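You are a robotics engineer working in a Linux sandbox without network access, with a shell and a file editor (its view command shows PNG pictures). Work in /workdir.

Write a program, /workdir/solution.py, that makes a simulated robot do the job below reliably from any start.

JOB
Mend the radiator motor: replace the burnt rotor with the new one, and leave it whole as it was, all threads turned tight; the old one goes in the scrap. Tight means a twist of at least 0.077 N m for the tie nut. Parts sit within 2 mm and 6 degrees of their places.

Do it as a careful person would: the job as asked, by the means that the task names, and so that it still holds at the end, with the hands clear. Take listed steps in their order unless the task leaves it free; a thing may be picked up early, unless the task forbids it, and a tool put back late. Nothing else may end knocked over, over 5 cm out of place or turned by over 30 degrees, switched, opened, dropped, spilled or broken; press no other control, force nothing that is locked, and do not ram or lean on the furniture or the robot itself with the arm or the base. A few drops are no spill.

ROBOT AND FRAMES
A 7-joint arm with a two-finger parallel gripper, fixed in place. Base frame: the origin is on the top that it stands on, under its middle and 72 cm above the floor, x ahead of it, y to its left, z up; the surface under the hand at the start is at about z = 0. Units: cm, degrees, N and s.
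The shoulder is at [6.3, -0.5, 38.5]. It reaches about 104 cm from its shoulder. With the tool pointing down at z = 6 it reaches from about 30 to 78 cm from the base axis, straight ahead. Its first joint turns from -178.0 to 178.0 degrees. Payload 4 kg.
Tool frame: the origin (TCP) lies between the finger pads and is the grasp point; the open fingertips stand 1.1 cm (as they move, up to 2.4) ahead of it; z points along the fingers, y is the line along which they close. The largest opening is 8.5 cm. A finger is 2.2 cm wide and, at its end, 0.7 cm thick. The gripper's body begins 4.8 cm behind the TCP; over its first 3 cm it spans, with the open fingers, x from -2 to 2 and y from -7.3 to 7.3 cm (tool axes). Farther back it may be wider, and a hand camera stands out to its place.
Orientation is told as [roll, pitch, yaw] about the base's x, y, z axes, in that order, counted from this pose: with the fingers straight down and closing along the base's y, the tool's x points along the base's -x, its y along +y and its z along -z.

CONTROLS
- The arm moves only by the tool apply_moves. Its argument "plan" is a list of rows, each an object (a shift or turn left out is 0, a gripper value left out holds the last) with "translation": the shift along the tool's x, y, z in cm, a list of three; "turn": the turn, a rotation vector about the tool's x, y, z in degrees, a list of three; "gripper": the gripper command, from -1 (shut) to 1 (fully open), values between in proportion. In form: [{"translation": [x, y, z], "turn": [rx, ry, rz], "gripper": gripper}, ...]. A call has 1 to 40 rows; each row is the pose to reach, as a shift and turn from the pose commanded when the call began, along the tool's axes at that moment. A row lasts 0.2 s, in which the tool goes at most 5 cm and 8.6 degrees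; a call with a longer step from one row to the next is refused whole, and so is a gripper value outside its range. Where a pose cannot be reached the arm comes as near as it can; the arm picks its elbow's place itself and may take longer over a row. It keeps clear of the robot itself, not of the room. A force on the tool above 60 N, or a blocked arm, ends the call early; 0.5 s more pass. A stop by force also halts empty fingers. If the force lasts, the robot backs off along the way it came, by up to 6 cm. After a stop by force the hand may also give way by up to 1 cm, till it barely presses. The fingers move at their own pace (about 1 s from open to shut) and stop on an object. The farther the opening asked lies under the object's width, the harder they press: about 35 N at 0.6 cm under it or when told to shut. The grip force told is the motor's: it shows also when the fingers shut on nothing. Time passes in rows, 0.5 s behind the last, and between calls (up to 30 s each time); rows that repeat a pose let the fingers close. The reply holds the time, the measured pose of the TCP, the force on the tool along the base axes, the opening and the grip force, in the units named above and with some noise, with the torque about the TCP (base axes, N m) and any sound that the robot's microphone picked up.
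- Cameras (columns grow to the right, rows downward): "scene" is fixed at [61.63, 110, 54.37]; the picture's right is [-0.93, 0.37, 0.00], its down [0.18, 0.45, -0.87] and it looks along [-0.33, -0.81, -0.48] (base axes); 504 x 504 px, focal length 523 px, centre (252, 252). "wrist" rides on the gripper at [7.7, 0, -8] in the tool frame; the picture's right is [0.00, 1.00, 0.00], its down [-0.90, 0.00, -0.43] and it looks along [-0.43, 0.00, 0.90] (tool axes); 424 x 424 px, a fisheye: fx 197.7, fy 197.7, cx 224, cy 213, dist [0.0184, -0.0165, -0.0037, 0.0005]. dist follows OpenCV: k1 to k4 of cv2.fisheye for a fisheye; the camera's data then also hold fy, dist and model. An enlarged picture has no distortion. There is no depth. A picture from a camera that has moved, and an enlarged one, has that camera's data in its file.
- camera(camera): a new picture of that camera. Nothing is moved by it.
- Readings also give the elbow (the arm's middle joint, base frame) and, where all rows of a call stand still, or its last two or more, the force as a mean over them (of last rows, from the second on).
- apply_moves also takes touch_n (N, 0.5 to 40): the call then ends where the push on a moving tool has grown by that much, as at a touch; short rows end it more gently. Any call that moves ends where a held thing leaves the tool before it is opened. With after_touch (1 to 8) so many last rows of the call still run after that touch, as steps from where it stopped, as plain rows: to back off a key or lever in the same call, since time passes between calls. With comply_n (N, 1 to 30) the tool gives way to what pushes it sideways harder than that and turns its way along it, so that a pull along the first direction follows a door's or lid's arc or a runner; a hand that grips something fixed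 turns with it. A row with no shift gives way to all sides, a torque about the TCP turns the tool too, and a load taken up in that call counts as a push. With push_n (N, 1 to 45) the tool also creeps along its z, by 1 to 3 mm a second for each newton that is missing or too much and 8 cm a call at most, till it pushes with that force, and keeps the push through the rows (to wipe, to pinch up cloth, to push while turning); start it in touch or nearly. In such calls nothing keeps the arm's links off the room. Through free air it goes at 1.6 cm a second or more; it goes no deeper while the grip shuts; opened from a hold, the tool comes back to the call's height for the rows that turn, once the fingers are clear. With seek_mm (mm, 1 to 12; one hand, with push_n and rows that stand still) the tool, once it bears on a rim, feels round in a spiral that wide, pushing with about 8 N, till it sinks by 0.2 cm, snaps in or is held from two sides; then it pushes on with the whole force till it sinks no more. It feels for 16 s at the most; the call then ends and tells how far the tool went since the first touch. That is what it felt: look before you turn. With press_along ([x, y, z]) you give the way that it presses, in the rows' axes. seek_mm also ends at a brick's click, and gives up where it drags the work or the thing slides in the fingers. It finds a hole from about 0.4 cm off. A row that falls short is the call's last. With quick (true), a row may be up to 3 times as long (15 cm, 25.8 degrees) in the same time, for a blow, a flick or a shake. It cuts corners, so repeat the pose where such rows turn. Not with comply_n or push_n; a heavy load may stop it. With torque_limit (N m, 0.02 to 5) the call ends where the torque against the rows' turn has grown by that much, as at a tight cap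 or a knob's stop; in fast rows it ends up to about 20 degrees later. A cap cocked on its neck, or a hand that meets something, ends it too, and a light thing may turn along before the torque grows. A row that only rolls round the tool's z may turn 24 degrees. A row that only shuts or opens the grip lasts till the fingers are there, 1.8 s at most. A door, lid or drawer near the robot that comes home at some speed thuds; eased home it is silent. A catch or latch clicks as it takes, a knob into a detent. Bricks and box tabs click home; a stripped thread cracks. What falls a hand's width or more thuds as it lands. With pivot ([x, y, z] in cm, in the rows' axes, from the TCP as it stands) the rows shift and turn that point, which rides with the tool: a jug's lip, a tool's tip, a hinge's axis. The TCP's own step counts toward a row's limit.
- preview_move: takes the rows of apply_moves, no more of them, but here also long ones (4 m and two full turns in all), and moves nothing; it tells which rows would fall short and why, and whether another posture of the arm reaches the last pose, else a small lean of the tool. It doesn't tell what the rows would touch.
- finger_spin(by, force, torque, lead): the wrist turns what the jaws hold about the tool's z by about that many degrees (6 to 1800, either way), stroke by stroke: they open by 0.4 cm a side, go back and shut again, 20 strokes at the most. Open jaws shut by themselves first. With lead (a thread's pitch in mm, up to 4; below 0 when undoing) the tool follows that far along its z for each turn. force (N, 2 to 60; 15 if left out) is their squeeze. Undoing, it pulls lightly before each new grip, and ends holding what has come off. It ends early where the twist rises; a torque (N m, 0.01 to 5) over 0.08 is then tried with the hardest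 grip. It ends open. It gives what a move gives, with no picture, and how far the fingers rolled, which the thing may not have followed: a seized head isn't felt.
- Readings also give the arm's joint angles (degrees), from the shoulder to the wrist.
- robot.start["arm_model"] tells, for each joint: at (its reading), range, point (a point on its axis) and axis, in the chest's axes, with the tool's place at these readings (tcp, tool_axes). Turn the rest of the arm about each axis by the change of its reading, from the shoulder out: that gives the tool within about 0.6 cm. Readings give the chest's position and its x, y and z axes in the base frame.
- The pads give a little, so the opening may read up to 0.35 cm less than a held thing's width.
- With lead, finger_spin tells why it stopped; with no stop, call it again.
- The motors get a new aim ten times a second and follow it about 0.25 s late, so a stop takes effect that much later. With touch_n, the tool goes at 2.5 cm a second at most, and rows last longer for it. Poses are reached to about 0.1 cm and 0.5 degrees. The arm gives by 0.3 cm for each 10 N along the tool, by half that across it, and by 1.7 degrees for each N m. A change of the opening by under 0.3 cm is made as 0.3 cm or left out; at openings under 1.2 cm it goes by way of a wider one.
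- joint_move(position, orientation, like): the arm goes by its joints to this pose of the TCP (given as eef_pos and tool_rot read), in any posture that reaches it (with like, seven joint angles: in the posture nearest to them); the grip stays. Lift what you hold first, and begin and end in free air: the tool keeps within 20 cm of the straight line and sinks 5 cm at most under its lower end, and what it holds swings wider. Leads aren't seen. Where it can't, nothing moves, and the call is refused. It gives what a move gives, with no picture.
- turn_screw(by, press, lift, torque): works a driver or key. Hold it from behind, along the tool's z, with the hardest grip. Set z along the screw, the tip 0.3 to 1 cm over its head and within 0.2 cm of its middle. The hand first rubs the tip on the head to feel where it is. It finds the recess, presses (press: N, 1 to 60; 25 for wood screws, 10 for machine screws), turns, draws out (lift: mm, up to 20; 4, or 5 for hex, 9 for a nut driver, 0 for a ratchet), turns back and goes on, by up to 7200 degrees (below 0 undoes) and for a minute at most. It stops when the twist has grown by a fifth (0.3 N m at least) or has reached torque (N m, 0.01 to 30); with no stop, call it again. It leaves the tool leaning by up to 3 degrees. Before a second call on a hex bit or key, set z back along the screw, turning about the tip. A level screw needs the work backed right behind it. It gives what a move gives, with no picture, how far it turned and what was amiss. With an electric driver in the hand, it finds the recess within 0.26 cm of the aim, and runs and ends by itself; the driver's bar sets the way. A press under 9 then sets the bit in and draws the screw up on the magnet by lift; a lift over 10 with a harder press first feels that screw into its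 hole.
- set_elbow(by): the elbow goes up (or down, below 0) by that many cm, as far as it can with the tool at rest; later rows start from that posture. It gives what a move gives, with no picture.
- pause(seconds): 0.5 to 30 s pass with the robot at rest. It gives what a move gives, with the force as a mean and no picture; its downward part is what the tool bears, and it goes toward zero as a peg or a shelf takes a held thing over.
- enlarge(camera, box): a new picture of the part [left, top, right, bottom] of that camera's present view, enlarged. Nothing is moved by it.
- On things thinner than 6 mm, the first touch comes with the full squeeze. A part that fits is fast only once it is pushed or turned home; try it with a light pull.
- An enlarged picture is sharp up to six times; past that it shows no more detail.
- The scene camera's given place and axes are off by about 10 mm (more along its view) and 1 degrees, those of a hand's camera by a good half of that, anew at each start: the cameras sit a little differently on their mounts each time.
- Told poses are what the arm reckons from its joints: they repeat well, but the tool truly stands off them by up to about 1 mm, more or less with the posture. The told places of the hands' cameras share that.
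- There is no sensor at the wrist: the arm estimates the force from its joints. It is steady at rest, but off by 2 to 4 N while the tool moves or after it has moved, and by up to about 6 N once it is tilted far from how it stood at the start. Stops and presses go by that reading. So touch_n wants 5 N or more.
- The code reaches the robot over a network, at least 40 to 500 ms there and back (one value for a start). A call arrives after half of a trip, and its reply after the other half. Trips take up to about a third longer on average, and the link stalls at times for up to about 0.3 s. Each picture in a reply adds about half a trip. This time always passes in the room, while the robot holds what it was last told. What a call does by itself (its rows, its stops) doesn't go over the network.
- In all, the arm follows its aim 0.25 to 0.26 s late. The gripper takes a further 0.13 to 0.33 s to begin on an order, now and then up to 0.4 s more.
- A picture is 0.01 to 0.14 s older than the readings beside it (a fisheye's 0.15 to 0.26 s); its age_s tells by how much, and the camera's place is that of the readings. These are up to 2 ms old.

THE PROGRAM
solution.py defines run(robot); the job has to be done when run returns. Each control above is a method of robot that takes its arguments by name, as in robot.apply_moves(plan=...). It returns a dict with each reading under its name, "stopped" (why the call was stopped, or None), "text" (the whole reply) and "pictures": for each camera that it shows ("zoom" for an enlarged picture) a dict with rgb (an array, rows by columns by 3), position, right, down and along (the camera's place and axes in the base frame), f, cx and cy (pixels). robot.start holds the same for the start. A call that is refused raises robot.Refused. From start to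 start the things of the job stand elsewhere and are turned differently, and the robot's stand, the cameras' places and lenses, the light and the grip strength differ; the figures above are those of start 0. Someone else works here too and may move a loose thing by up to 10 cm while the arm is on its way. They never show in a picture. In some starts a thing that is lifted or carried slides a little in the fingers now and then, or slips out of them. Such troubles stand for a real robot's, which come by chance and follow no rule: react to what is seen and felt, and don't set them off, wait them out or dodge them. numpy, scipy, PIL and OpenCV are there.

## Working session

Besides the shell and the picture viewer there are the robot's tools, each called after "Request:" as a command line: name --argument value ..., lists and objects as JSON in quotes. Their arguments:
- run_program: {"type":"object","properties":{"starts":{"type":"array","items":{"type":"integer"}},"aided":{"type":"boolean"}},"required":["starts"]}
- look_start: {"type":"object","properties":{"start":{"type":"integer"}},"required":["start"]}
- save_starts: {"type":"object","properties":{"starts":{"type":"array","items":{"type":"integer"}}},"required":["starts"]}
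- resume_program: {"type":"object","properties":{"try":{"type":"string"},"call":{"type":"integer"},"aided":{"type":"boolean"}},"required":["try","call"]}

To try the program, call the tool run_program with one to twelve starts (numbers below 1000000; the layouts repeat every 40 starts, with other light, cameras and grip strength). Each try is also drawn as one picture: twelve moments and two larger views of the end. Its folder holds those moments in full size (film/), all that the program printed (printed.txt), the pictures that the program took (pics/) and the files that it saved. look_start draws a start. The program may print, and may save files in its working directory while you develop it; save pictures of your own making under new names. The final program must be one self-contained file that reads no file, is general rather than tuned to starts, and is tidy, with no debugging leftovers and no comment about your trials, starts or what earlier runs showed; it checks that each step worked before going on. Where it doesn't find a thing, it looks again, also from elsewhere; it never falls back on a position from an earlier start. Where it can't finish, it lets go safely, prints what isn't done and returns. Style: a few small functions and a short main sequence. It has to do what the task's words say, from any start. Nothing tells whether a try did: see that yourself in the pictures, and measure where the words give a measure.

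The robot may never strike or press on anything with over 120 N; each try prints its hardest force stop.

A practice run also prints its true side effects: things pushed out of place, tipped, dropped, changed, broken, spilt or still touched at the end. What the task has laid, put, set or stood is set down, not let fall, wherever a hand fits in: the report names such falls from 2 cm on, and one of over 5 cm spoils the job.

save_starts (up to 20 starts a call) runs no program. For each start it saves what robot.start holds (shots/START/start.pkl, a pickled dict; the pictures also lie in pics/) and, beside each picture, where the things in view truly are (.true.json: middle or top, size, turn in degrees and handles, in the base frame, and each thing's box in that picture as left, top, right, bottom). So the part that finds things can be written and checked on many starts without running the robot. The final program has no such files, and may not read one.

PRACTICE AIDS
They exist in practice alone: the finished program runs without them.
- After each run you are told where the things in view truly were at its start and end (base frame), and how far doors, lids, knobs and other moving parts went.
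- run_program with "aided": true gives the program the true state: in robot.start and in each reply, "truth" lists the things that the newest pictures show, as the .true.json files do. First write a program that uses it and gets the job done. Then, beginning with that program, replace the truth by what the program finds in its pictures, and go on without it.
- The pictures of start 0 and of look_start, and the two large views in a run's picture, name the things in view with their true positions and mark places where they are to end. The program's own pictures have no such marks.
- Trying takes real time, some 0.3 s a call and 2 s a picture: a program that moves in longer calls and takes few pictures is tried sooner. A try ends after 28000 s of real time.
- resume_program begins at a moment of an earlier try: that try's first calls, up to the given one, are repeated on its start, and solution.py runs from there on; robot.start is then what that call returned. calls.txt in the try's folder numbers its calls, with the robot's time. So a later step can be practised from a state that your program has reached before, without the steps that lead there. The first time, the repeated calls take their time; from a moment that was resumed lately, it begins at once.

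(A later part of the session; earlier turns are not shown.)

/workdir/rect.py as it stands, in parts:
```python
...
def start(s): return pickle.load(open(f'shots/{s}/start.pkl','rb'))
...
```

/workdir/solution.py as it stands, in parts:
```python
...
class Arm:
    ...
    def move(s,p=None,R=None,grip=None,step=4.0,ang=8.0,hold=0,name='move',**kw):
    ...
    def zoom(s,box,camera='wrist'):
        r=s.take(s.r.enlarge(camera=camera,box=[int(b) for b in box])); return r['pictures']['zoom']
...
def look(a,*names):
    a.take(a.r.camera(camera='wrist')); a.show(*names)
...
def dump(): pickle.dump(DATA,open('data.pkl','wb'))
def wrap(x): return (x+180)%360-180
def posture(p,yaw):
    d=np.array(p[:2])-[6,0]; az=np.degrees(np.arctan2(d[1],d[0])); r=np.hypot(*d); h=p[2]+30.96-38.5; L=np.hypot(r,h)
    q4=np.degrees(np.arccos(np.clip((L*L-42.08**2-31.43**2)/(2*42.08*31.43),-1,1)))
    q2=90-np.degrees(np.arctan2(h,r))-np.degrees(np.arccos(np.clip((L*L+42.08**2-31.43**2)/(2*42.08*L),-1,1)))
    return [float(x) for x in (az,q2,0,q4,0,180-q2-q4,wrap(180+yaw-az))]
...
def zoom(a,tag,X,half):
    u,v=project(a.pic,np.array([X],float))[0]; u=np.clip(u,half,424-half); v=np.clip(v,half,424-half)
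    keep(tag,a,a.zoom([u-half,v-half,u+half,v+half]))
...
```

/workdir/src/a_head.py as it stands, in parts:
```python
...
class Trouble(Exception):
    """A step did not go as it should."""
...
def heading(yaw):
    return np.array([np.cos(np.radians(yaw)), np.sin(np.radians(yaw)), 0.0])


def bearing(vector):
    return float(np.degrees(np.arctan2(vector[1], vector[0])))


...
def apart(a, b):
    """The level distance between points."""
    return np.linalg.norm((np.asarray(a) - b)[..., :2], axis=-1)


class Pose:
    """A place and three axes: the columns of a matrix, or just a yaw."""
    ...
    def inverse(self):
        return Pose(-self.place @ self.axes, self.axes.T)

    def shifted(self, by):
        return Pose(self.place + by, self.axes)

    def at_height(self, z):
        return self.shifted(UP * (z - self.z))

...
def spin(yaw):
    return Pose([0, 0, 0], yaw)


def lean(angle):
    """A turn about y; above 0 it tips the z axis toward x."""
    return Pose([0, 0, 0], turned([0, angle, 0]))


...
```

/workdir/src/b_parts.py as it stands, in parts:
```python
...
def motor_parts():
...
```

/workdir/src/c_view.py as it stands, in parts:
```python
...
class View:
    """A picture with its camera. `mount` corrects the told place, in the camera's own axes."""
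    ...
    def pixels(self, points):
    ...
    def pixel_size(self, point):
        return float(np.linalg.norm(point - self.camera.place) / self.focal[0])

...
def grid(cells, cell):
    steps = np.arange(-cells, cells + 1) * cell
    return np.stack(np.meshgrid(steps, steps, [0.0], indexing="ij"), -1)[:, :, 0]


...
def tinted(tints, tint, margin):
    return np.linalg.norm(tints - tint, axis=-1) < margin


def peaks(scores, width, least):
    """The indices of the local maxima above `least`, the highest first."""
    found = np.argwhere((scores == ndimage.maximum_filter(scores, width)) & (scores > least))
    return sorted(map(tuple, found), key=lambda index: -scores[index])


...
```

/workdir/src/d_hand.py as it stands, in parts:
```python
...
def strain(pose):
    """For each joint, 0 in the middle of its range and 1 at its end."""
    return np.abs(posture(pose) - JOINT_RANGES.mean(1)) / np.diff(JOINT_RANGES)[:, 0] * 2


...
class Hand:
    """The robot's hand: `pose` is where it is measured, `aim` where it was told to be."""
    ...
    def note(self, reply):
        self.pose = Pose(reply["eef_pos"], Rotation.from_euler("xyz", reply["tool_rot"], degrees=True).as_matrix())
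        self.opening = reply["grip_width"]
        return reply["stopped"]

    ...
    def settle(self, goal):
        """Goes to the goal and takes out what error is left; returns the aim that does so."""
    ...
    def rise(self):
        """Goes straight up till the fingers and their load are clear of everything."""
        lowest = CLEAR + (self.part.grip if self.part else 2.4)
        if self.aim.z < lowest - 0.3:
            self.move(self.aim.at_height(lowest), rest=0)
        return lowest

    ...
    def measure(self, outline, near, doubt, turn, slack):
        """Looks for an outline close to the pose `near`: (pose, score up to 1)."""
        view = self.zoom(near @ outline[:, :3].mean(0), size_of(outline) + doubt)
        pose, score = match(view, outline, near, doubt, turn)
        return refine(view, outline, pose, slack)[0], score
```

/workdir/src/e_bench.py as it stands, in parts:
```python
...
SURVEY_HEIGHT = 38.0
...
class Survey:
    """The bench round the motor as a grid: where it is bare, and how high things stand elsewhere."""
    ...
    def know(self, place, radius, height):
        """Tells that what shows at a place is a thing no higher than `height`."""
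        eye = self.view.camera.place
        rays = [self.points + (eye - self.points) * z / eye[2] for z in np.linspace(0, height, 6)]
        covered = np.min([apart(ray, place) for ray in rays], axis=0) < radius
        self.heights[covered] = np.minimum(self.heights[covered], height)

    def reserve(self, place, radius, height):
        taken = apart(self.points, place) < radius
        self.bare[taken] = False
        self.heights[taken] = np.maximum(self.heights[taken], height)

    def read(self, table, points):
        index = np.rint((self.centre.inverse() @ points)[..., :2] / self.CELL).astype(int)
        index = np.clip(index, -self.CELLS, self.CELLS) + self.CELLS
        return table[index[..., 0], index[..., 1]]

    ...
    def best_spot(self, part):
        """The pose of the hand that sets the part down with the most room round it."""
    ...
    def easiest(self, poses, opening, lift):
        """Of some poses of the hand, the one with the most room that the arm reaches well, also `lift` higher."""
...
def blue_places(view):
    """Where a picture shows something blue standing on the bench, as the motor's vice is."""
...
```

View /workdir/v/a.png

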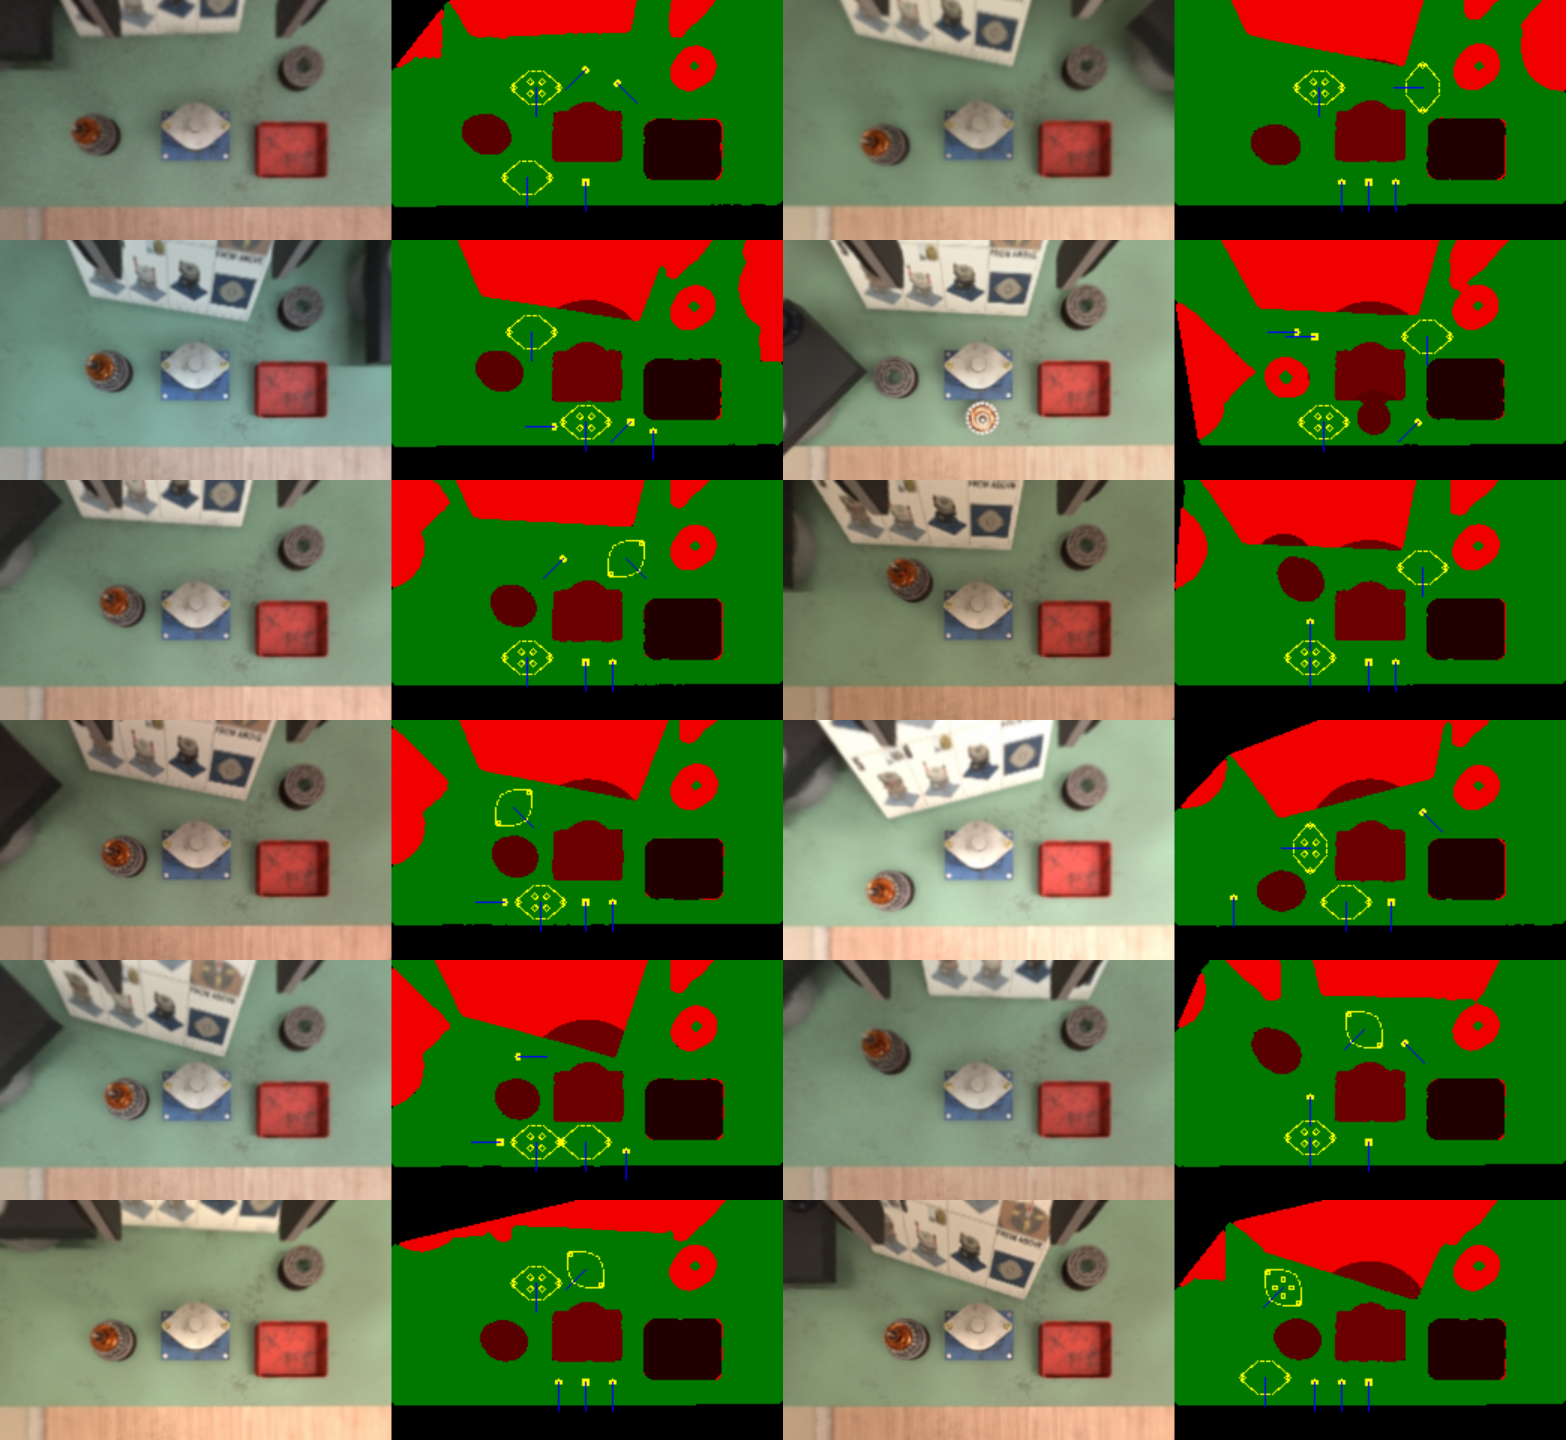

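```bash
cd /workdir; python - <<'E'
s=open('src/e_bench.py').read()
s=s.replace('''        """Tells that what shows at a place is a thing no higher than `height`."""''','''        """Tells that what shows at a place is a thing of this size."""''')
s=s.replace('''        self.heights[covered] = np.minimum(self.heights[covered], height)
''','''        self.heights[covered & ~self.bare] = height
''')
open('src/e_bench.py','w').write(s)
E
cat > src/f_job.py <<'E'
# ---------------------------------------------------------------- finding the motor and its parts

FOUND = 0.35    # the least score of an outline that is really there


class Job:
    def __init__(self, robot):
        self.robot, self.hand, self.parts = robot, Hand(robot), motor_parts()
        self.motor = self.survey = self.tray = None

    def seat(self, part):
        return self.motor @ Pose(part.seat)

    def over_motor(self, x, y, z, turn=0.0):
        """A pose of the hand in the motor's frame; with no turn the fingers close along the studs."""
        return self.motor @ Pose([x, y, z], 90.0 + turn)

    def in_motor(self, part):
        return part.pose is not None and part.pose.z > 1.0 and apart(part.pose.place, self.seat(part).place) < 1.0


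def facing_outward(place, z):
    return Pose(place, bearing(place - SHOULDER) + 180).at_height(z)


def motor_guesses(job):
    """Places where the motor may be: from the first pictures, then from a sweep round the robot."""
    for camera in ("wrist", "scene"):
        yield from blue_places(View(job.robot.start["pictures"][camera]))[:1]
    ahead = bearing(job.hand.first_pose.place - SHOULDER)
    for turn in (0, -40, 40):
        job.hand.fly(facing_outward(SHOULDER + 42 * heading(ahead + turn), 45))
        yield from blue_places(job.hand.look())[:2]


def find_motor(job):
    """Finds the motor by its cover, and counts its x axis the way that suits the wrist."""
    hand = job.hand
    for guess in motor_guesses(job):
        hand.fly(Pose(guess, hand.aim.yaw if strain(Pose(guess, hand.aim.yaw))[6] < 0.9 else 180).at_height(SURVEY_HEIGHT))
        near = Pose(guess).at_height(9.6)
        cover, score = match(hand.zoom(near @ (UP * 2.7), 17), COVER, near, 10, 90)
        if score > FOUND:
            choices = [(cover @ spin(turn)).at_height(0) for turn in (0, 180)]
            job.motor = min(choices, key=lambda motor: strain(motor @ Pose(UP * 20, 90))[6])
            return calibrate(job)
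    raise Trouble("the motor was not found")


def calibrate(job):
    """Looks at the tie nuts from several sides, to learn how the camera sits and where the motor is."""
    hand, sights = job.hand, []
    way = -np.sign(posture(job.over_motor(0, 0, 22))[6])

    def misfit(values):
        motor, gaps = job.motor @ Pose([*values[6:8], 0], values[8]), []
        for picture, x, pixel in sights:
            view, top = View(picture, values[:6]), motor @ [x, 0, STUD_TOP]
            gaps += list((view.pixels(top) - pixel) * view.pixel_size(top))
        return np.r_[gaps, 0.02 * values[:6], 0.01 * values[6:]]

    for x, y, z, turn in ((0, 0, 22, 0), (0, 0, 22, 80), (0, 0, 22, 160), (0, 7, 21, 0), (-5, -1, 29, 0), (5, 3, 25, 0)):
        hand.fly(job.over_motor(x, y, z, way * turn))
        for nut in job.parts[:2]:
            view = hand.zoom(job.seat(nut) @ UP, 3.0)
            pose, score = match(view, NUT, job.seat(nut), 2.0, 30)
            if score > FOUND:
                pose = refine(view, NUT, pose, (1, 1, 1, 0, 0, 10))[0]
                sights.append((view.picture, nut.seat[0], view.pixels(pose @ UP)))
        fit = least_squares(misfit, np.r_[hand.mount, 0, 0, 0], loss="soft_l1", f_scale=0.04)
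        hand.mount, job.motor = fit.x[:6], job.motor @ Pose([*fit.x[6:8], 0], fit.x[8])
    if np.count_nonzero(np.abs(fit.fun[:-9]) < 0.06) < 19:
        raise Trouble("the views of the tie nuts do not agree")
    for part in job.parts[:-1]:
        part.pose = job.seat(part)


def take_survey(job, x=0.0, y=0.0):
    """Looks over the bench from above the motor."""
    job.hand.fly(job.over_motor(x, y, SURVEY_HEIGHT))
    survey = job.survey = Survey(job.hand.look(), job.motor)
    new_rotor = job.parts[-1]
    if new_rotor.pose is None:
        new_rotor.pose = copper_place(survey)
    survey.know(job.motor.place, 11.8, 1.0)
    for part in sorted(job.parts, key=lambda part: part.height):
        if part.pose and not part.held and not job.in_motor(part):
            survey.know(part.pose.place, 6.2 if part is new_rotor else part.radius + 1.0, part.height)
    survey.know(job.motor.place, 7.3, STUD_TOP)


def copper_place(survey):
    """Roughly where the new rotor stands, by its bright windings."""
    plane = survey.centre.at_height(7.2)
    tints = survey.view.tints(plane, survey.CELLS, survey.CELL)
    copper = ndimage.gaussian_filter(tinted(tints, (0.8, -0.6), 0.3) * 1.0, 5)
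    for index in peaks(copper, 15, 0.15):
        place = plane @ grid(survey.CELLS, survey.CELL)[index]
        if apart(place, job_centre := survey.centre.place) > 7 and apart(place, SHOULDER) < 82:
            return Pose(place).at_height(0)
    return None


def search(job, part):
    """Places where a part that has gone astray may be, from closer and closer looks over the bench."""
    last = part.pose.place if part.pose else job.motor.place
    tiles = sorted((job.motor @ [x, y, 0] for x, y in product((-32, -16, 0, 16, 32), (-12, 4, 20))),
                   key=lambda tile: apart(tile, last))
    for x, y in ((0, 0), (-10, 10), (10, 10)):
        for tile in [last * [1, 1, 0]] + tiles:
            if apart(job.hand.aim.place, job.over_motor(x, y, 0).place) > 0.5 or job.hand.aim.z < SURVEY_HEIGHT - 1:
                take_survey(job, x, y)
            near = Pose(tile, part.pose.yaw if part.pose else 0.0)
            view = job.hand.zoom(near @ (UP * part.height), 11 + part.radius)
            pose, score = match(view, part.outline, near, 11, part.period / 2, 1.2)
            if score > FOUND:
                yield pose


def grip_for(job, part, pose):
    """The pose of the hand in which it takes a part that stands at `pose`."""
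    if job.in_motor(part) and pose.z > 1.0:
        turn = wrap(job.motor.yaw - pose.yaw, part.period) if part.period else job.motor.yaw - pose.yaw
        return Pose(pose @ (UP * part.grip), job.motor.yaw - turn + 90 if part.period else job.motor.yaw + 90)
    leans = (0, 10, 18) if part.outline is ROTOR else (0,)
    pads = UP * (part.grip - 1.5)
    poses = [pose @ Pose(pads, 90 + turn) @ lean(angle) @ Pose(UP * (1.5 + 0.02 * angle))
             for turn in range(0, 360, int(part.period) or 20) for angle in leans]
    return job.survey.easiest(poses, part.width + 1.6, CLEAR)


def hover(job, part, pose):
    """Goes to where the camera has a clear view of a part, and measures it; tells whether it is there."""
    grip = grip_for(job, part, pose)
    job.hand.grip(max(part.width + 1.6, min(2 * part.radius, FULLY_OPEN)))
    job.hand.fly(grip.at_height(pose.z + part.height + 6.0) @ Pose([2.5, 0, 0]))
    doubt = 2.5 if part.outline is ROTOR and pose.z < 1 else 1.2
    turn = 30 if part.outline is NUT else 8 if part.period else 0
    slack = (1, 1, 0.3 if pose.z > 1 else 0.05, 0, 0, 10 if part.period else 0)
    found, score = job.hand.measure(SHAFT if part.outline is ROTOR and pose.z > 1 else part.outline, pose, doubt, turn, slack)
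    if score > FOUND:
        part.pose = found
    return score > FOUND


def locate(job, part):
    for guess in chain([part.pose] if part.pose else [], search(job, part)):
        if hover(job, part, guess):
            return
    raise Trouble(f"the {part.name} was not found")


def measure_in_hand(job, part):
    hand = job.hand
    near = hand.pose @ part.held
    pose, score = hand.measure(part.outline, near, 0.6, 4 if part.period else 0, (0.5, 0.5, 0.2, 2, 3, 5 if part.period else 0))
    part.held = hand.pose.inverse() @ pose


def measure_seat(job, part):
    """Where the part belongs, by what it has to pass over."""
    hand = job.hand
    if part.outline is SPACER:
        top, score = hand.measure(SHAFT, job.seat(job.parts[-1]), 0.5, 0, (1, 1, 0.05, 0, 0, 0))
        return Pose(top.place, job.motor.yaw).at_height(part.seat[2])
    studs = [hand.measure(STUD, job.motor @ Pose([x, 0, 0]), 0.35, 0, (1, 1, 0.02, 0, 0, 0))[0].place
             for x in ([part.seat[0]] if part.outline is NUT else STUDS)]
    yaw = bearing(studs[0] - studs[1]) if len(studs) == 2 else job.motor.yaw
    return Pose(np.mean(studs, axis=0), yaw).at_height(part.seat[2])


# ---------------------------------------------------------------- handling

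TIGHT = 0.2     # N m


def straddle(job, part):
    """Finds the part and brings the open fingers round it."""
    hand = job.hand
    locate(job, part)
    grip = grip_for(job, part, part.pose)
    above = grip.at_height(part.pose.z + part.height + 3.2)
    if abs(wrap(grip.yaw - hand.aim.yaw)) > 35:
        hand.fly(above)
    hand.grip(part.width + 1.6)
    if hand.move(hand.settle(above).at_height(grip.z), step=0.5, touch=9):
        raise Trouble(f"the fingers met something on their way to the {part.name}")


def take_hold(job, part):
    hand = job.hand
    if abs(hand.opening - part.width) > 0.3:
        raise Trouble(f"the fingers did not close on the {part.name}")
    if part.period != 180:
        part.pose = part.pose @ spin(wrap((part.pose.inverse() @ hand.pose).yaw - 90))
    hand.part, part.held = part, hand.pose.inverse() @ part.pose


def spin_nut(job, by, **more):
    hand = job.hand
    stopped = hand.note(job.robot.finger_spin(by=by, force=25, lead=float(np.sign(by)), **more))
    hand.aim = hand.pose
    return stopped or ""


def unscrew(job, nut):
    """Turns a nut off its stud, and ends holding it."""
    for _ in range(7):
        straddle(job, nut)
        if "still held" in spin_nut(job, -1800):
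            nut.pose = job.hand.pose @ Pose(-UP * nut.grip, -90)
            return
        nut.pose = nut.pose.at_height(job.hand.pose.z - nut.grip)
    raise Trouble(f"the {nut.name} does not come off")


def pick(job, part):
    hand = job.hand
    if hand.part is part:
        return
    if part.outline is NUT and job.in_motor(part):
        unscrew(job, part)
    else:
        straddle(job, part)
        hand.grip(0)
    take_hold(job, part)
    free = part.entry + 1.0 if job.in_motor(part) else 4.0
    if hand.move(hand.aim.at_height(max(free + part.grip, hand.aim.z + 0.5)), step=0.5, touch=25, rest=0):
        raise Trouble(f"the {part.name} is stuck")


def lower(hand, z):
    """Goes straight down till the held part bears; tells by how much the hand is still above the height z."""
    for touch in (6, 10):
        if hand.aim.z > z + 1.2:
            hand.move(hand.aim.at_height(z + 0.8), step=0.35, touch=touch, rest=0)
        hand.move(hand.aim.at_height(z - 0.3), step=0.15, touch=touch)
        if hand.pose.z < z + 0.15:
            break
    return hand.pose.z - z


def let_go(job, part):
    hand = job.hand
    part.pose, part.held, hand.part = hand.pose @ part.held, None, None
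    hand.grip(part.width + 1.6)
    hand.move(hand.aim @ Pose(UP * (part.height - part.grip + 3.5)), step=0.8, rest=0)


def parking_spot(job, part):
    """A spot for this part that leaves room for the bigger ones that are still to come off."""
    waiting = [other for other in job.parts[:5] if job.in_motor(other) and other.radius > part.radius + 1]
    for other in waiting:
        job.survey.reserve(job.survey.best_spot(other).place, other.radius - 0.5, other.height)
    return job.survey.best_spot(part)


def park(job, part):
    """Takes a part off the motor and sets it down on the bench."""
    hand = job.hand
    take_survey(job)
    spot = parking_spot(job, part) @ Pose(-UP * part.grip, -90)
    pick(job, part)
    hand.fly((spot @ spin(part.held.yaw + 90) @ part.held.inverse()).shifted(UP * 5))
    measure_in_hand(job, part)
    goal = spot @ spin(part.held.yaw + 90) @ part.held.inverse()
    hand.move(goal.shifted(UP * 2.5), step=1.0, touch=8, rest=0)
    if lower(hand, goal.z) > 0.35:
        raise Trouble(f"something is under the {part.name}")
    let_go(job, part)
    if not hover(job, part, Pose(part.pose.place, part.pose.yaw).at_height(0)):
        raise Trouble(f"the {part.name} is not where it was set down")


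def find_tray(job):
    survey = job.survey
    red = ndimage.gaussian_filter(tinted(survey.tints, RED, 0.45) * 1.0, 12)
    for index in peaks(red, 15, 0.25):
        near = Pose(survey.points[index], job.motor.yaw)
        tray, score = match(job.hand.zoom(near @ (UP * 3), 15), TRAY, near, 4, 90)
        if score > FOUND:
            return tray
    raise Trouble("the scrap tray was not found")


def scrap(job, rotor):
    """Lays the rotor into the tray, aslant as it comes to rest on its shaft and its core."""
    hand = job.hand
    take_survey(job)
    tray = find_tray(job)
    pick(job, rotor)
    hand.rise()
    measure_in_hand(job, rotor)
    rests = [tray @ spin(turn) @ Pose([4.2, 0, TRAY_FLOOR + 0.4]) @ lean(-55) @ spin(rotor.held.yaw + 180) for turn in range(0, 360, 15)]
    rests = [tray @ spin(turn) @ Pose([-4.2, 0, TRAY_FLOOR + 0.4]) @ lean(55) @ spin(rotor.held.yaw) for turn in range(0, 360, 15)]
    goal = job.survey.easiest([rest @ rotor.held.inverse() for rest in rests], rotor.width + 1.6, 21)
    hand.fly(goal.shifted(UP * 8))
    hand.look()
    if lower(hand, goal.z) > 1.0:
        raise Trouble("the rotor met something over the tray")
    let_go(job, rotor)
    take_survey(job)
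    inside = job.survey.read(job.survey.tints, tray @ grid(12, 0.5))
    if tinted(inside, RED, 0.45).mean() > 0.85:
        raise Trouble("the rotor is not in the tray")


def insert(job, part):
    """Lowers the held part onto its place in the motor, to the foot height `rest`."""
    hand = job.hand
    rest = 12.95 if part.outline is NUT else part.seat[2]
    for _ in range(4):
        nominal = job.seat(part) @ part.held.inverse()
        hand.fly(nominal.shifted(UP * (STUD_TOP + 1.5 - part.seat[2])) @ Pose([5, 0, 0]))
        seat = measure_seat(job, part)
        measure_in_hand(job, part)
        goal = seat.at_height(rest) @ part.held.inverse()
        hand.move(goal.at_height(hand.aim.z), rest=0)
        hand.settle(goal.shifted(UP * (part.entry + 0.4 - rest)))
        if lower(hand, goal.z) < 0.2:
            return
    raise Trouble(f"the {part.name} does not go home")


def fit(job, part):
    """Puts a part into its place in the motor."""
    take_survey(job)
    pick(job, part)
    insert(job, part)
    let_go(job, part)
    if not hover(job, part, job.seat(part)) or abs(part.pose.z - part.seat[2]) > 0.2:
        raise Trouble(f"the {part.name} does not sit in its place")


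def screw_on(job, nut):
    """Puts a nut on its stud and turns it down till it is tight."""
    if not job.in_motor(nut) or nut.held:
        take_survey(job)
        pick(job, nut)
        insert(job, nut)
        nut.pose, nut.held, job.hand.part = job.hand.pose @ nut.held, None, None
    else:
        straddle(job, nut)
    for _ in range(7):
        stopped = spin_nut(job, 1800, torque=TIGHT)
        nut.pose = nut.pose.at_height(job.hand.pose.z - nut.grip)
        straddle(job, nut)
        if "twist" in stopped or "too hard" in stopped:
            spin_nut(job, 90, torque=TIGHT)
            return
    raise Trouble(f"the {nut.name} does not get tight")


# ---------------------------------------------------------------- the job

def attempt(job, step, *arguments):
    for tries_left in (3, 2, 1, 0):
        try:
            return step(job, *arguments)
        except (Trouble, job.robot.Refused) as trouble:
            print(f"{step.__name__}: {trouble}")
            if not tries_left:
                raise
            if not job.hand.part:
                job.hand.grip(job.hand.opening + 1.0)


def run(robot):
    job = Job(robot)
    first_nut, second_nut, cover, spacer, plate, burnt_rotor, new_rotor = job.parts
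    steps = [(find_motor,), (park, first_nut), (park, second_nut), (park, cover), (park, spacer), (park, plate),
             (scrap, burnt_rotor), (fit, new_rotor), (fit, plate), (fit, spacer), (fit, cover),
             (screw_on, first_nut), (screw_on, second_nut)]
    try:
        while steps:
            attempt(job, *steps[0])
            steps.pop(0)
        print("The motor is mended.")
    except (Trouble, robot.Refused):
        print("Not done:", steps[0][0].__name__)
    job.hand.rise()
E
cat > dev.py <<'E'


# ================= development harness (not part of the final program) =================
import pickle as _pickle, time as _time, builtins as _b, traceback as _tb, sys as _sys
_LOG=open('log.txt','w'); _REC=[]; _J={}
def log(*a): _b.print(*a,file=_LOG,flush=True)
def print(*a): log('PRINT',*a); _b.print(f"[{_J['r'].t:.0f}s #{_J['r'].n}]",*a)
def _f(x,n=2): return '['+' '.join(f'{v:.{n}f}' for v in np.ravel(x))+']'
def _who():
    f=_sys._getframe(2); out=[]
    while f and len(out)<3:
        n=f.f_code.co_name
        if not n.startswith(('_','<')) and n not in('attempt','run','wrapped'): out.append(n)
        f=f.f_back
    return '<'.join(out)
def _rel(p):
    j=_J.get('job'); 
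    if j is None or j.motor is None: return f'{_f(p.place)} y{p.yaw:.1f} t{p.tilt:.1f}'
    q=j.motor.inverse()@p; return f'm{_f(q.place)} y{q.yaw:.1f} t{q.tilt:.1f}'
class _Robot:
    def __init__(s,r): s.r=r; s.start=r.start; s.Refused=r.Refused; s.n=0; s.t=0; s.truth=r.start.get('truth'); s.last=r.start
    def __getattr__(s,name):
        def _call(**kw):
            try: r=getattr(s.r,name)(**kw)
            except s.Refused as e: log('REFUSED',name,e,{k:v for k,v in kw.items() if k!='plan'}); raise
            s.n+=1
            if 'truth' in r: s.truth=r['truth']
            if 'eef_pos' in r:
                s.t=r['time']; s.last=r
            if name in('camera','enlarge'):
                pic=list(r['pictures'].values())[0]
                _REC.append(dict(n=s.n,who=_who(),pic={**pic,'rgb':cv2.imencode('.png',pic['rgb'])[1]},p=s.last['eef_pos'],rot=s.last['tool_rot'],w=s.last['grip_width'],truth=s.truth,mount=_J['job'].hand.mount.copy() if 'job' in _J else None,fits=[]))
            else:
                p=Pose(r['eef_pos'],Rotation.from_euler('xyz',r['tool_rot'],degrees=True).as_matrix())
                extra=[l for l in r['text'].split('\n') if l.split(':')[0] not in('time','eef_pos','tool_rot','wrist_force','ft_torque','grip_width','gripper_force','joint angles','elbow','chest position','chest axes','mean force','stopped','joints allow')]
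                st=(r['stopped'] or '').replace("the force on the tool changed by as much as was asked; the commanded pose now lies on the row's line, as far along as the tool got",'TOUCH')
                log(f"#{s.n} {s.t:.0f}s {name[:6]} {_who()} {_rel(p)} F{_f(r['wrist_force'],0)} w{r['grip_width']} q{_f(np.array(r['joint angles'])[[2,6]],0)}",st,*[e[:160] for e in extra])
            return r
        return _call
def _truth(name):
    T=_J['r'].truth or []
    return [t for t in T if t['name']==name and 'centre' in t]
_NAMES={id(NUT):'tie nut',id(COVER):'end cover',id(SPACER):'white spacer',id(PLATE):'brush plate',id(ROTOR):'rotor',id(SHAFT):'rotor',id(STUD):'stud',id(TRAY):'scrap tray'}
def _cmp(outline,pose):
    n=_NAMES.get(id(outline),'?'); T=_truth(n) if n!='rotor' else _truth('new rotor')+_truth('burnt rotor')
    if not T or _J['job'].motor is None: return n
    h=T[0]['size'][2]/2; c=pose@(UP*h); t=min(T,key=lambda t:np.linalg.norm(c-t['centre']))
    return f"{n} err{_f((c-t['centre'])@_J['job'].motor.axes)} dyaw{wrap(pose.yaw-t['yaw'],60 if n=='tie nut' else 180):.1f} ttilt{t.get('tilt')}"
_match,_refine=match,refine
def match(view,outline,near,*a,**k):
    p,s=_match(view,outline,near,*a,**k); _REC[-1]['fits'].append(('match',_NAMES.get(id(outline)),near.place,near.axes,p.place,p.axes,s,a))
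    log(f'   match #{_J["r"].n} {_who()} {_NAMES.get(id(outline))} score {s:.2f} {_rel(p)}'); return p,s
def refine(view,outline,pose,slack,*a,**k):
    p,s=_refine(view,outline,pose,slack,*a,**k); _REC[-1]['fits'].append(('refine',_NAMES.get(id(outline)),pose.place,pose.axes,p.place,p.axes,s,slack))
    log(f'   refine share {s:.2f} {_rel(p)} {_cmp(outline,p)}'); return p,s
_Job=Job
def Job(robot):
    _J['job']=_Job(robot); return _J['job']
_attempt=attempt
def attempt(job,step,*a):
    log('=====',step.__name__,*[p.name for p in a],f'real {_time.time()-_J["t0"]:.0f}')
    r=_attempt(job,step,*a)
    if step.__name__=='find_motor': log('mount',_f(job.hand.mount),'motor',_f(job.motor.place),round(job.motor.yaw,2))
    _pickle.dump(_REC,open('data.pkl','wb'))
    if _STOP==(step.__name__,*[p.name for p in a]): raise KeyboardInterrupt
    return r
_run=run
_STOP=None
def run(robot):
    _J['r']=_Robot(robot); _J['t0']=_time.time()
    try: _run(_J['r'])
    except KeyboardInterrupt: pass
    except Exception: log(_tb.format_exc()); _b.print(_tb.format_exc()[-600:])
    finally: _pickle.dump(_REC,open('data.pkl','wb')); log('real',_time.time()-_J['t0'])
E
cat > build.sh <<'E'
# usage: build.sh [dev] [extra python line]
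cat src/[a-z]_*.py > solution.py
if [ "$1" = dev ]; then cat dev.py >> solution.py; echo "$2" >> solution.py; fi
python -c "import solution" && rm -f log.txt; wc -l solution.py
E
sh build.sh dev
```

```text
1010 solution.py
```

Request:
run_program --starts '[0,2,3,7]' --aided true

```text
start 0: the program ran to its end; ended at 635 s after 170 calls; force stops 0; side effects: none; picture: runs/015_start0/film.png
truly, at the start (base frame, cm): new rotor middle [29.2, 14.9, 5.5], turned 69.0 degrees; brush plate middle [28.0, 39.0, 10.1], turned 90.0 degrees; end cover middle [28.0, 39.0, 11.7], turned 90.0 degrees; tie nut middle [28.0, 33.3, 12.8], turned 90.0 degrees; tie nut middle [28.0, 44.7, 12.8], turned 90.0 degrees; scrap top [32.0, 63.0, 0.4], turned 90.0 degrees; old pulley middle [29.2, 14.9, 1.7], turned 69.0 degrees
truly, at the end (base frame, cm): new rotor middle [29.2, 14.9, 5.5], turned 69.0 degrees; brush plate middle [28.0, 39.1, 10.1], turned 90.0 degrees; white spacer middle [28.0, 39.0, 11.3], turned 88.0 degrees; end cover middle [39.2, 23.0, 2.1], turned 88.0 degrees; tie nut middle [40.4, 45.8, 0.5], turned -30.0 degrees; tie nut middle [40.4, 38.7, 0.5], turned -150.0 degrees; burnt rotor middle [28.0, 39.0, 7.1], turned 90.0 degrees; scrap top [32.0, 63.0, 0.4], turned 90.0 degrees; leaflet middle [6.7, 37.3, 13.3], turned 99.0 degrees; old pulley middle [29.2, 14.9, 1.7], turned 69.0 degrees; scrap tray middle [32.0, 63.0, 2.0], turned 90.0 degrees; old pulley middle [11.0, 66.0, 1.7], turned 90.0 degrees
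    ~~~~^^^^^^^^^^^
  File "solution.py", line 782, in pick
    if hand.move(hand.aim.at_height(max(free + part.grip, hand.aim.z + 0.5)), step=0.5, touch=25, rest=0):
       ~~~~~~~~~^^^^^^^^^^^^^^^^^^^^^^^^^^^^^^^^^^^^^^^^^^^^^^^^^^^^^^^^^^^^^^^^^^^^^^^^^^^^^^^^^^^^^^^^^
  File "solution.py", line 398, in move
    self.check_hold()
    ~~~~~~~~~~~~~~~^^
  File "solution.py", line 380, in check_hold
    part, self.part, self.part.held = self.part, None, None
                     ^^^^^^^^^^^^^^
AttributeError: 'NoneType' object has no attribute 'held' and no __dict__ for setting new attributes

start 2: the program ran to its end; ended at 757 s after 218 calls; force stops 0; side effects: fm spacer is still touched; picture: runs/015_start2/film.png
truly, at the start (base frame, cm): new rotor middle [70.9, -34.4, 5.5], turned 138.0 degrees; brush plate middle [52.3, -19.8, 10.1], turned 135.0 degrees; end cover middle [52.3, -19.8, 11.7], turned 135.0 degrees; tie nut middle [56.4, -23.8, 12.8], turned 135.0 degrees; tie nut middle [48.3, -15.8, 12.8], turned 135.0 degrees; scrap top [38.2, 0.0, 0.4], turned 135.0 degrees; leaflet middle [36.6, -49.3, 13.3], turned 123.0 degrees; old pulley middle [70.9, -34.4, 1.7], turned 138.0 degrees; scrap tray middle [38.2, 0.0, 2.0], turned 135.0 degrees; old pulley middle [21.2, -12.7, 1.7], turned 135.0 degrees
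truly, at the end (base frame, cm): new rotor middle [70.9, -34.4, 5.5], turned 138.0 degrees; brush plate middle [52.3, -19.8, 10.1], turned 135.0 degrees; white spacer middle [66.1, -16.8, 17.7], turned 135.0 degrees; end cover middle [52.9, -38.5, 2.1], turned 135.0 degrees; tie nut middle [56.2, -6.2, 0.5], turned -165.0 degrees; tie nut middle [61.4, -11.3, 0.5], turned 15.0 degrees; burnt rotor middle [52.3, -19.8, 7.1], turned 135.0 degrees; scrap top [38.2, 0.0, 0.4], turned 135.0 degrees; old pulley middle [70.9, -34.4, 1.7], turned 138.0 degrees; scrap tray middle [38.2, 0.0, 2.0], turned 135.0 degrees
[680s #170] park: the fingers did not close on the spacer
[718s #195] park: something is under the spacer
[736s #206] park: something is under the spacer
[755s #217] park: something is under the spacer
[755s #217] Not done: park

start 3: the program ran to its end; ended at 1331 s after 642 calls; force stops 0; side effects: fm cover is still touched; picture: runs/015_start3/film.png
truly, at the start (base frame, cm): new rotor middle [72.7, 22.2, 5.5], turned -173.0 degrees; brush plate middle [51.0, 23.0, 10.1], turned 180.0 degrees; end cover middle [51.0, 23.0, 11.7], turned 180.0 degrees; tie nut middle [56.7, 23.0, 12.8], turned 180.0 degrees; tie nut middle [45.3, 23.0, 12.8], turned 180.0 degrees; scrap top [27.0, 27.0, 0.4], turned 180.0 degrees; scrap tray middle [27.0, 27.0, 2.0], turned 180.0 degrees; old pulley middle [24.0, 6.0, 1.7], turned 180.0 degrees; leaflet middle [56.4, -4.3, 13.3], turned 171.0 degrees; old pulley middle [72.7, 22.2, 1.7], turned -173.0 degrees
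truly, at the end (base frame, cm): new rotor middle [51.0, 23.0, 7.1], turned -92.0 degrees; brush plate middle [51.0, 23.0, 10.1], turned -180.0 degrees; white spacer middle [51.1, 22.0, 11.7], turned -10.0 degrees; end cover middle [51.0, 23.0, 19.6], turned -180.0 degrees; tie nut middle [39.4, 35.4, 0.5], turned 15.0 degrees; tie nut middle [63.4, 31.8, 0.5], turned 15.0 degrees; burnt rotor middle [26.9, 27.3, 4.0], turned 12.0 degrees; scrap top [27.0, 27.0, 0.4], turned 180.0 degrees; old pulley middle [72.7, 22.2, 1.7], turned -173.0 degrees; leaflet middle [56.4, -4.3, 13.3], turned 171.0 degrees; scrap tray middle [27.0, 27.0, 2.0], turned 180.0 degrees; old pulley middle [24.0, 6.0, 1.7], turned 180.0 degrees
[948s #344] fit: the spacer does not sit in its place
[966s #357] fit: the fingers did not close on the spacer
[985s #370] fit: the fingers did not close on the spacer
[1126s #479] fit: the end cover does not go home
[1197s #535] fit: the end cover does not go home
[1264s #588] fit: the end cover does not go home
[1330s #641] fit: the end cover does not go home
[1330s #641] Not done: fit

start 7: the program ran to its end; ended at 614 s after 139 calls; force stops 0; side effects: none; picture: runs/015_start7/film.png
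truly, at the start (base frame, cm): new rotor middle [31.5, 19.0, 5.5], turned 50.0 degrees; brush plate middle [43.8, 32.5, 10.1], turned 45.0 degrees; end cover middle [43.8, 32.5, 11.7], turned 45.0 degrees; tie nut middle [39.8, 28.5, 12.8], turned 45.0 degrees; tie nut middle [47.9, 36.6, 12.8], turned 45.0 degrees; scrap top [63.6, 46.7, 0.4], turned 45.0 degrees
truly, at the end (base frame, cm): new rotor middle [31.5, 19.0, 5.5], turned 50.0 degrees; brush plate middle [43.8, 32.5, 10.1], turned 45.0 degrees; end cover middle [43.8, 32.5, 11.7], turned 45.0 degrees; tie nut middle [21.7, 26.9, 0.5], turned 15.0 degrees; tie nut middle [25.1, 32.0, 0.5], turned 15.0 degrees; scrap top [63.6, 46.7, 0.4], turned 45.0 degrees; old pulley middle [31.5, 19.0, 1.7], turned 50.0 degrees; leaflet middle [20.0, 48.2, 13.3], turned 34.0 degrees; scrap tray middle [63.6, 46.7, 2.0], turned 45.0 degrees
[596s #126] park: a place is out of the arm's reach
[605s #131] park: a place is out of the arm's reach
[609s #135] park: a place is out of the arm's reach
[614s #139] park: a place is out of the arm's reach
[614s #139] Not done: park
```

```bash
cd /workdir; cut -c1-175 runs/015_start0/log.txt | grep -v "calibrate" | sed -n '1,42p'; echo ...; tail -42 runs/015_start0/log.txt | head -28 | cut -c1-250
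```

```text
===== find_motor real 0
#1 2s joint_ fly<find_motor [28.99 33.01 37.98] y-0.1 t0.1 F[1 -0 0] w8.51 q[-3 124] 
#2 3s apply_ move<fly<find_motor [28.99 33.00 37.97] y-0.1 t0.1 F[0 -0 -0] w8.51 q[-3 124]  joints allow a turn about the tool's z of: [260.0, -60.0]
   match #3 find_motor end cover score 0.75 [27.92 39.50 9.60] y-90.0 t0.0
   refine share 1.00 m[4.72 -0.36 12.30] y0.4 t0.0 tie nut err[-0.48 -0.28 -0.00] dyaw0.4 ttilt0
   refine share 1.00 m[-6.63 -0.45 12.39] y0.2 t0.0 tie nut err[-0.43 -0.37 0.09] dyaw0.2 ttilt0
   refine share 0.92 m[6.03 -0.08 12.25] y0.6 t0.0 tie nut err[0.06 -0.28 -0.05] dyaw0.7 ttilt0
   refine share 0.91 m[-5.33 -0.11 12.33] y0.1 t0.0 tie nut err[0.11 -0.34 0.03] dyaw0.3 ttilt0
   refine share 1.00 m[5.69 0.00 12.32] y0.2 t0.0 tie nut err[-0.04 -0.03 0.02] dyaw0.5 ttilt0
   refine share 1.00 m[-5.69 -0.00 12.31] y0.1 t0.0 tie nut err[-0.02 -0.10 0.01] dyaw0.4 ttilt0
   refine share 0.97 m[5.69 -0.02 12.37] y-0.2 t0.0 tie nut err[-0.04 -0.05 0.07] dyaw0.2 ttilt0
   refine share 0.97 m[-5.66 -0.01 12.33] y0.2 t0.0 tie nut err[0.01 -0.11 0.03] dyaw0.6 ttilt0
   refine share 1.00 m[5.69 0.00 12.26] y-0.1 t0.0 tie nut err[-0.04 -0.05 -0.04] dyaw0.0 ttilt0
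   refine share 0.90 m[-5.71 0.01 12.20] y-0.1 t0.0 tie nut err[-0.04 -0.07 -0.10] dyaw0.0 ttilt0
   refine share 0.94 m[5.71 -0.01 12.30] y0.0 t0.0 tie nut err[-0.03 -0.06 0.00] dyaw0.2 ttilt0
   refine share 0.99 m[-5.68 -0.01 12.29] y0.1 t0.0 tie nut err[-0.01 -0.10 -0.01] dyaw0.3 ttilt0
mount [-0.29 0.19 0.04 -0.10 -0.44 0.05] motor [28.07 38.97 0.00] 90.14
===== park first tie nut real 40
#28 47s joint_ fly<take_survey<park m[-0.02 -0.03 38.01] y90.0 t0.3 F[-0 -0 -1] w8.51 q[0 -60] 
#29 48s apply_ move<fly<take_survey m[-0.02 -0.02 38.01] y90.0 t0.2 F[-0 -0 -1] w8.51 q[0 -60]  joints allow a turn about the tool's z of: [170.0, -290.0]
#31 51s apply_ grip<hover<locate m[-0.02 -0.02 38.02] y90.0 t0.2 F[-0 -0 -1] w2.85 q[0 -60]  joints allow a turn about the tool's z of: [170.0, -290.0]
#32 53s joint_ fly<hover<locate m[5.73 2.55 19.82] y90.0 t0.1 F[1 -1 -0] w2.85 q[-0 -66] 
#33 54s apply_ move<fly<hover m[5.73 2.52 19.33] y90.0 t0.2 F[0 -1 -1] w2.85 q[-0 -66]  joints allow a turn about the tool's z of: [160.0, -290.0]
   match #34 measure<hover<locate tie nut score 0.86 m[5.67 0.00 12.30] y-0.0 t0.0
   refine share 0.93 m[5.68 -0.01 12.31] y-0.1 t0.0 tie nut err[-0.05 -0.07 0.01] dyaw-0.0 ttilt0
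#35 55s apply_ grip<straddle<unscrew m[5.73 2.52 19.33] y90.0 t0.2 F[0 -1 -1] w2.85 q[-0 -66]  joints allow a turn about the tool's z of: [160.0, -290.0]
#36 57s apply_ move<settle<straddle m[5.64 -0.00 16.51] y90.0 t0.2 F[-0 0 -1] w2.85 q[-0 -63]  joints allow a turn about the tool's z of: [160.0, -290.0]
#37 59s apply_ move<settle<straddle m[5.64 -0.00 16.51] y90.0 t0.2 F[0 0 -1] w2.85 q[-0 -63]  joints allow a turn about the tool's z of: [160.0, -290.0]
#38 60s apply_ move<settle<straddle m[5.73 -0.03 16.50] y90.0 t0.2 F[1 -0 -1] w2.85 q[-0 -63]  joints allow a turn about the tool's z of: [160.0, -290.0]
#39 62s apply_ move<settle<straddle m[5.65 -0.03 16.51] y90.0 t0.2 F[1 0 -1] w2.85 q[-0 -63]  joints allow a turn about the tool's z of: [160.0, -290.0]
#40 64s apply_ move<straddle<unscrew m[5.69 -0.03 14.97] y90.0 t0.2 F[-0 -0 -1] w2.85 q[-0 -63]  joints allow a turn about the tool's z of: [160.0, -290.0]
#41 126s finger spin_nut<unscrew<pick m[5.78 0.06 15.16] y-0.6 t0.4 F[0 0 -2] w1.94 q[-60 162]  fingers rolled: -810.0 strokes: 5
#42 127s apply_ grip<hover<locate m[5.78 0.06 15.16] y-0.6 t0.3 F[1 0 -2] w2.81 q[-60 162]  joints allow a turn about the tool's z of: [360.0, -20.0]
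#43 128s apply_ move<rise<fly m[5.78 0.06 19.92] y-0.6 t0.4 F[-1 0 -1] w2.81 q[-63 164]  joints allow a turn about the tool's z of: [360.0, -20.0]
#44 140s joint_ fly<hover<locate m[5.69 2.51 19.93] y90.0 t0.2 F[-1 -0 -1] w2.81 q[1 -65] 
#45 142s apply_ move<fly<hover m[5.71 2.51 19.50] y90.0 t0.2 F[-1 0 0] w2.81 q[1 -65]  joints allow a turn about the tool's z of: [160.0, -290.0]
   match #46 measure<hover<locate tie nut score 0.89 m[5.71 -0.01 12.48] y29.9 t0.0
   refine share 0.97 m[5.71 -0.02 12.53] y29.2 t0.0 tie nut err[-0.02 -0.08 -0.07] dyaw0.4 ttilt0
#47 143s apply_ grip<straddle<unscrew m[5.71 2.51 19.50] y90.0 t0.2 F[-1 0 0] w2.81 q[1 -65]  joints allow a turn about the tool's z of: [160.0, -290.0]
#48 145s apply_ move<settle<straddle m[5.75 -0.03 16.77] y119.1 t0.1 F[-1 0 0] w2.81 q[-7 -40]  joints allow a turn about the tool's z of: [190.0, -260.0]
#49 147s apply_ move<settle<straddle m[5.68 0.02 16.66] y119.1 t0.2 F[-0 0 1] w2.81 q[-7 -40]  joints allow a turn about the tool's z of: [190.0, -260.0]
#50 148s apply_ move<settle<straddle m[5.66 -0.01 16.74] y119.1 t0.2 F[-0 1 0] w2.81 q[-7 -40]  joints allow a turn about the tool's z of: [190.0, -260.0]
...
#155 613s apply_ move<rise<fly m[-15.86 -8.75 19.96] y88.3 t0.1 F[-1 -0 -3] w8.51 q[1 -37]  joints allow a turn about the tool's z of: [200.0, -280.0]
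#156 615s joint_ fly<take_survey<park m[0.00 0.03 38.05] y89.9 t0.3 F[0 0 -1] w8.51 q[-1 -61] 
#157 616s apply_ move<fly<take_survey m[-0.02 -0.01 38.00] y89.9 t0.2 F[0 0 -1] w8.51 q[-1 -61]  joints allow a turn about the tool's z of: [170.0, -290.0]
#159 619s apply_ grip<hover<locate m[-0.02 -0.01 38.01] y89.9 t0.2 F[0 0 -1] w3.38 q[-1 -61]  joints allow a turn about the tool's z of: [170.0, -290.0]
#160 621s joint_ fly<hover<locate m[-0.01 2.50 19.88] y89.9 t0.2 F[-0 0 -0] w3.38 q[-0 -64] 
#161 622s apply_ move<fly<hover m[-0.01 2.51 17.77] y89.9 t0.2 F[1 -0 -0] w3.38 q[0 -64]  joints allow a turn about the tool's z of: [170.0, -300.0]
   match #162 measure<hover<locate white spacer score 0.75 m[0.00 -0.03 10.80] y-0.0 t0.0
   refine share 0.78 m[0.01 -0.19 11.26] y-0.0 t0.0 white spacer err[-0.02 -0.26 0.46] dyaw0.1 ttilt0
#163 623s apply_ grip<straddle<pick m[-0.00 2.50 17.78] y89.9 t0.2 F[1 -0 -0] w3.38 q[0 -64]  joints allow a turn about the tool's z of: [170.0, -300.0]
#164 625s apply_ move<settle<straddle m[-0.03 -0.16 15.45] y89.9 t0.2 F[-1 1 -1] w3.38 q[-0 -61]  joints allow a turn about the tool's z of: [170.0, -290.0]
#165 627s apply_ move<settle<straddle m[0.07 -0.17 15.45] y89.9 t0.2 F[-1 0 -1] w3.38 q[-0 -61]  joints allow a turn about the tool's z of: [170.0, -290.0]
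#166 628s apply_ move<settle<straddle m[-0.06 -0.25 15.44] y89.9 t0.2 F[-2 0 -1] w3.38 q[-0 -60]  joints allow a turn about the tool's z of: [170.0, -290.0]
#167 630s apply_ move<settle<straddle m[0.06 -0.19 15.53] y89.9 t0.2 F[-2 -0 -2] w3.38 q[-0 -61]  joints allow a turn about the tool's z of: [170.0, -290.0]
#168 632s apply_ move<straddle<pick m[0.04 -0.20 13.95] y89.9 t0.2 F[-0 0 1] w3.38 q[-0 -61]  joints allow a turn about the tool's z of: [170.0, -290.0]
#169 634s apply_ grip<pick<park m[0.05 -0.21 14.00] y89.9 t0.2 F[-0 0 2] w1.79 q[-0 -61]  joints allow a turn about the tool's z of: [170.0, -290.0]
#170 635s apply_ move<pick<park m[0.04 -0.19 16.11] y89.9 t0.2 F[-0 -0 -2] w0.0 q[-0 -61] stopped in row 5: the held thing left the tool; the commanded pose is now the measured one joints allow a turn about the tool's z of: [170.0, -290.0] stopped in
Traceback (most recent call last):
  File "solution.py", line 1006, in run
    try: _run(_J['r'])
         ~~~~^^^^^^^^^
  File "solution.py", line 930, in run
    attempt(job, *steps[0])
    ~~~~~~~^^^^^^^^^^^^^^^^
  File "solution.py", line 997, in attempt
    r=_attempt(job,step,*a)
  File "solution.py", line 913, in attempt
    return step(job, *arguments)
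  File "solution.py", line 817, in park
```

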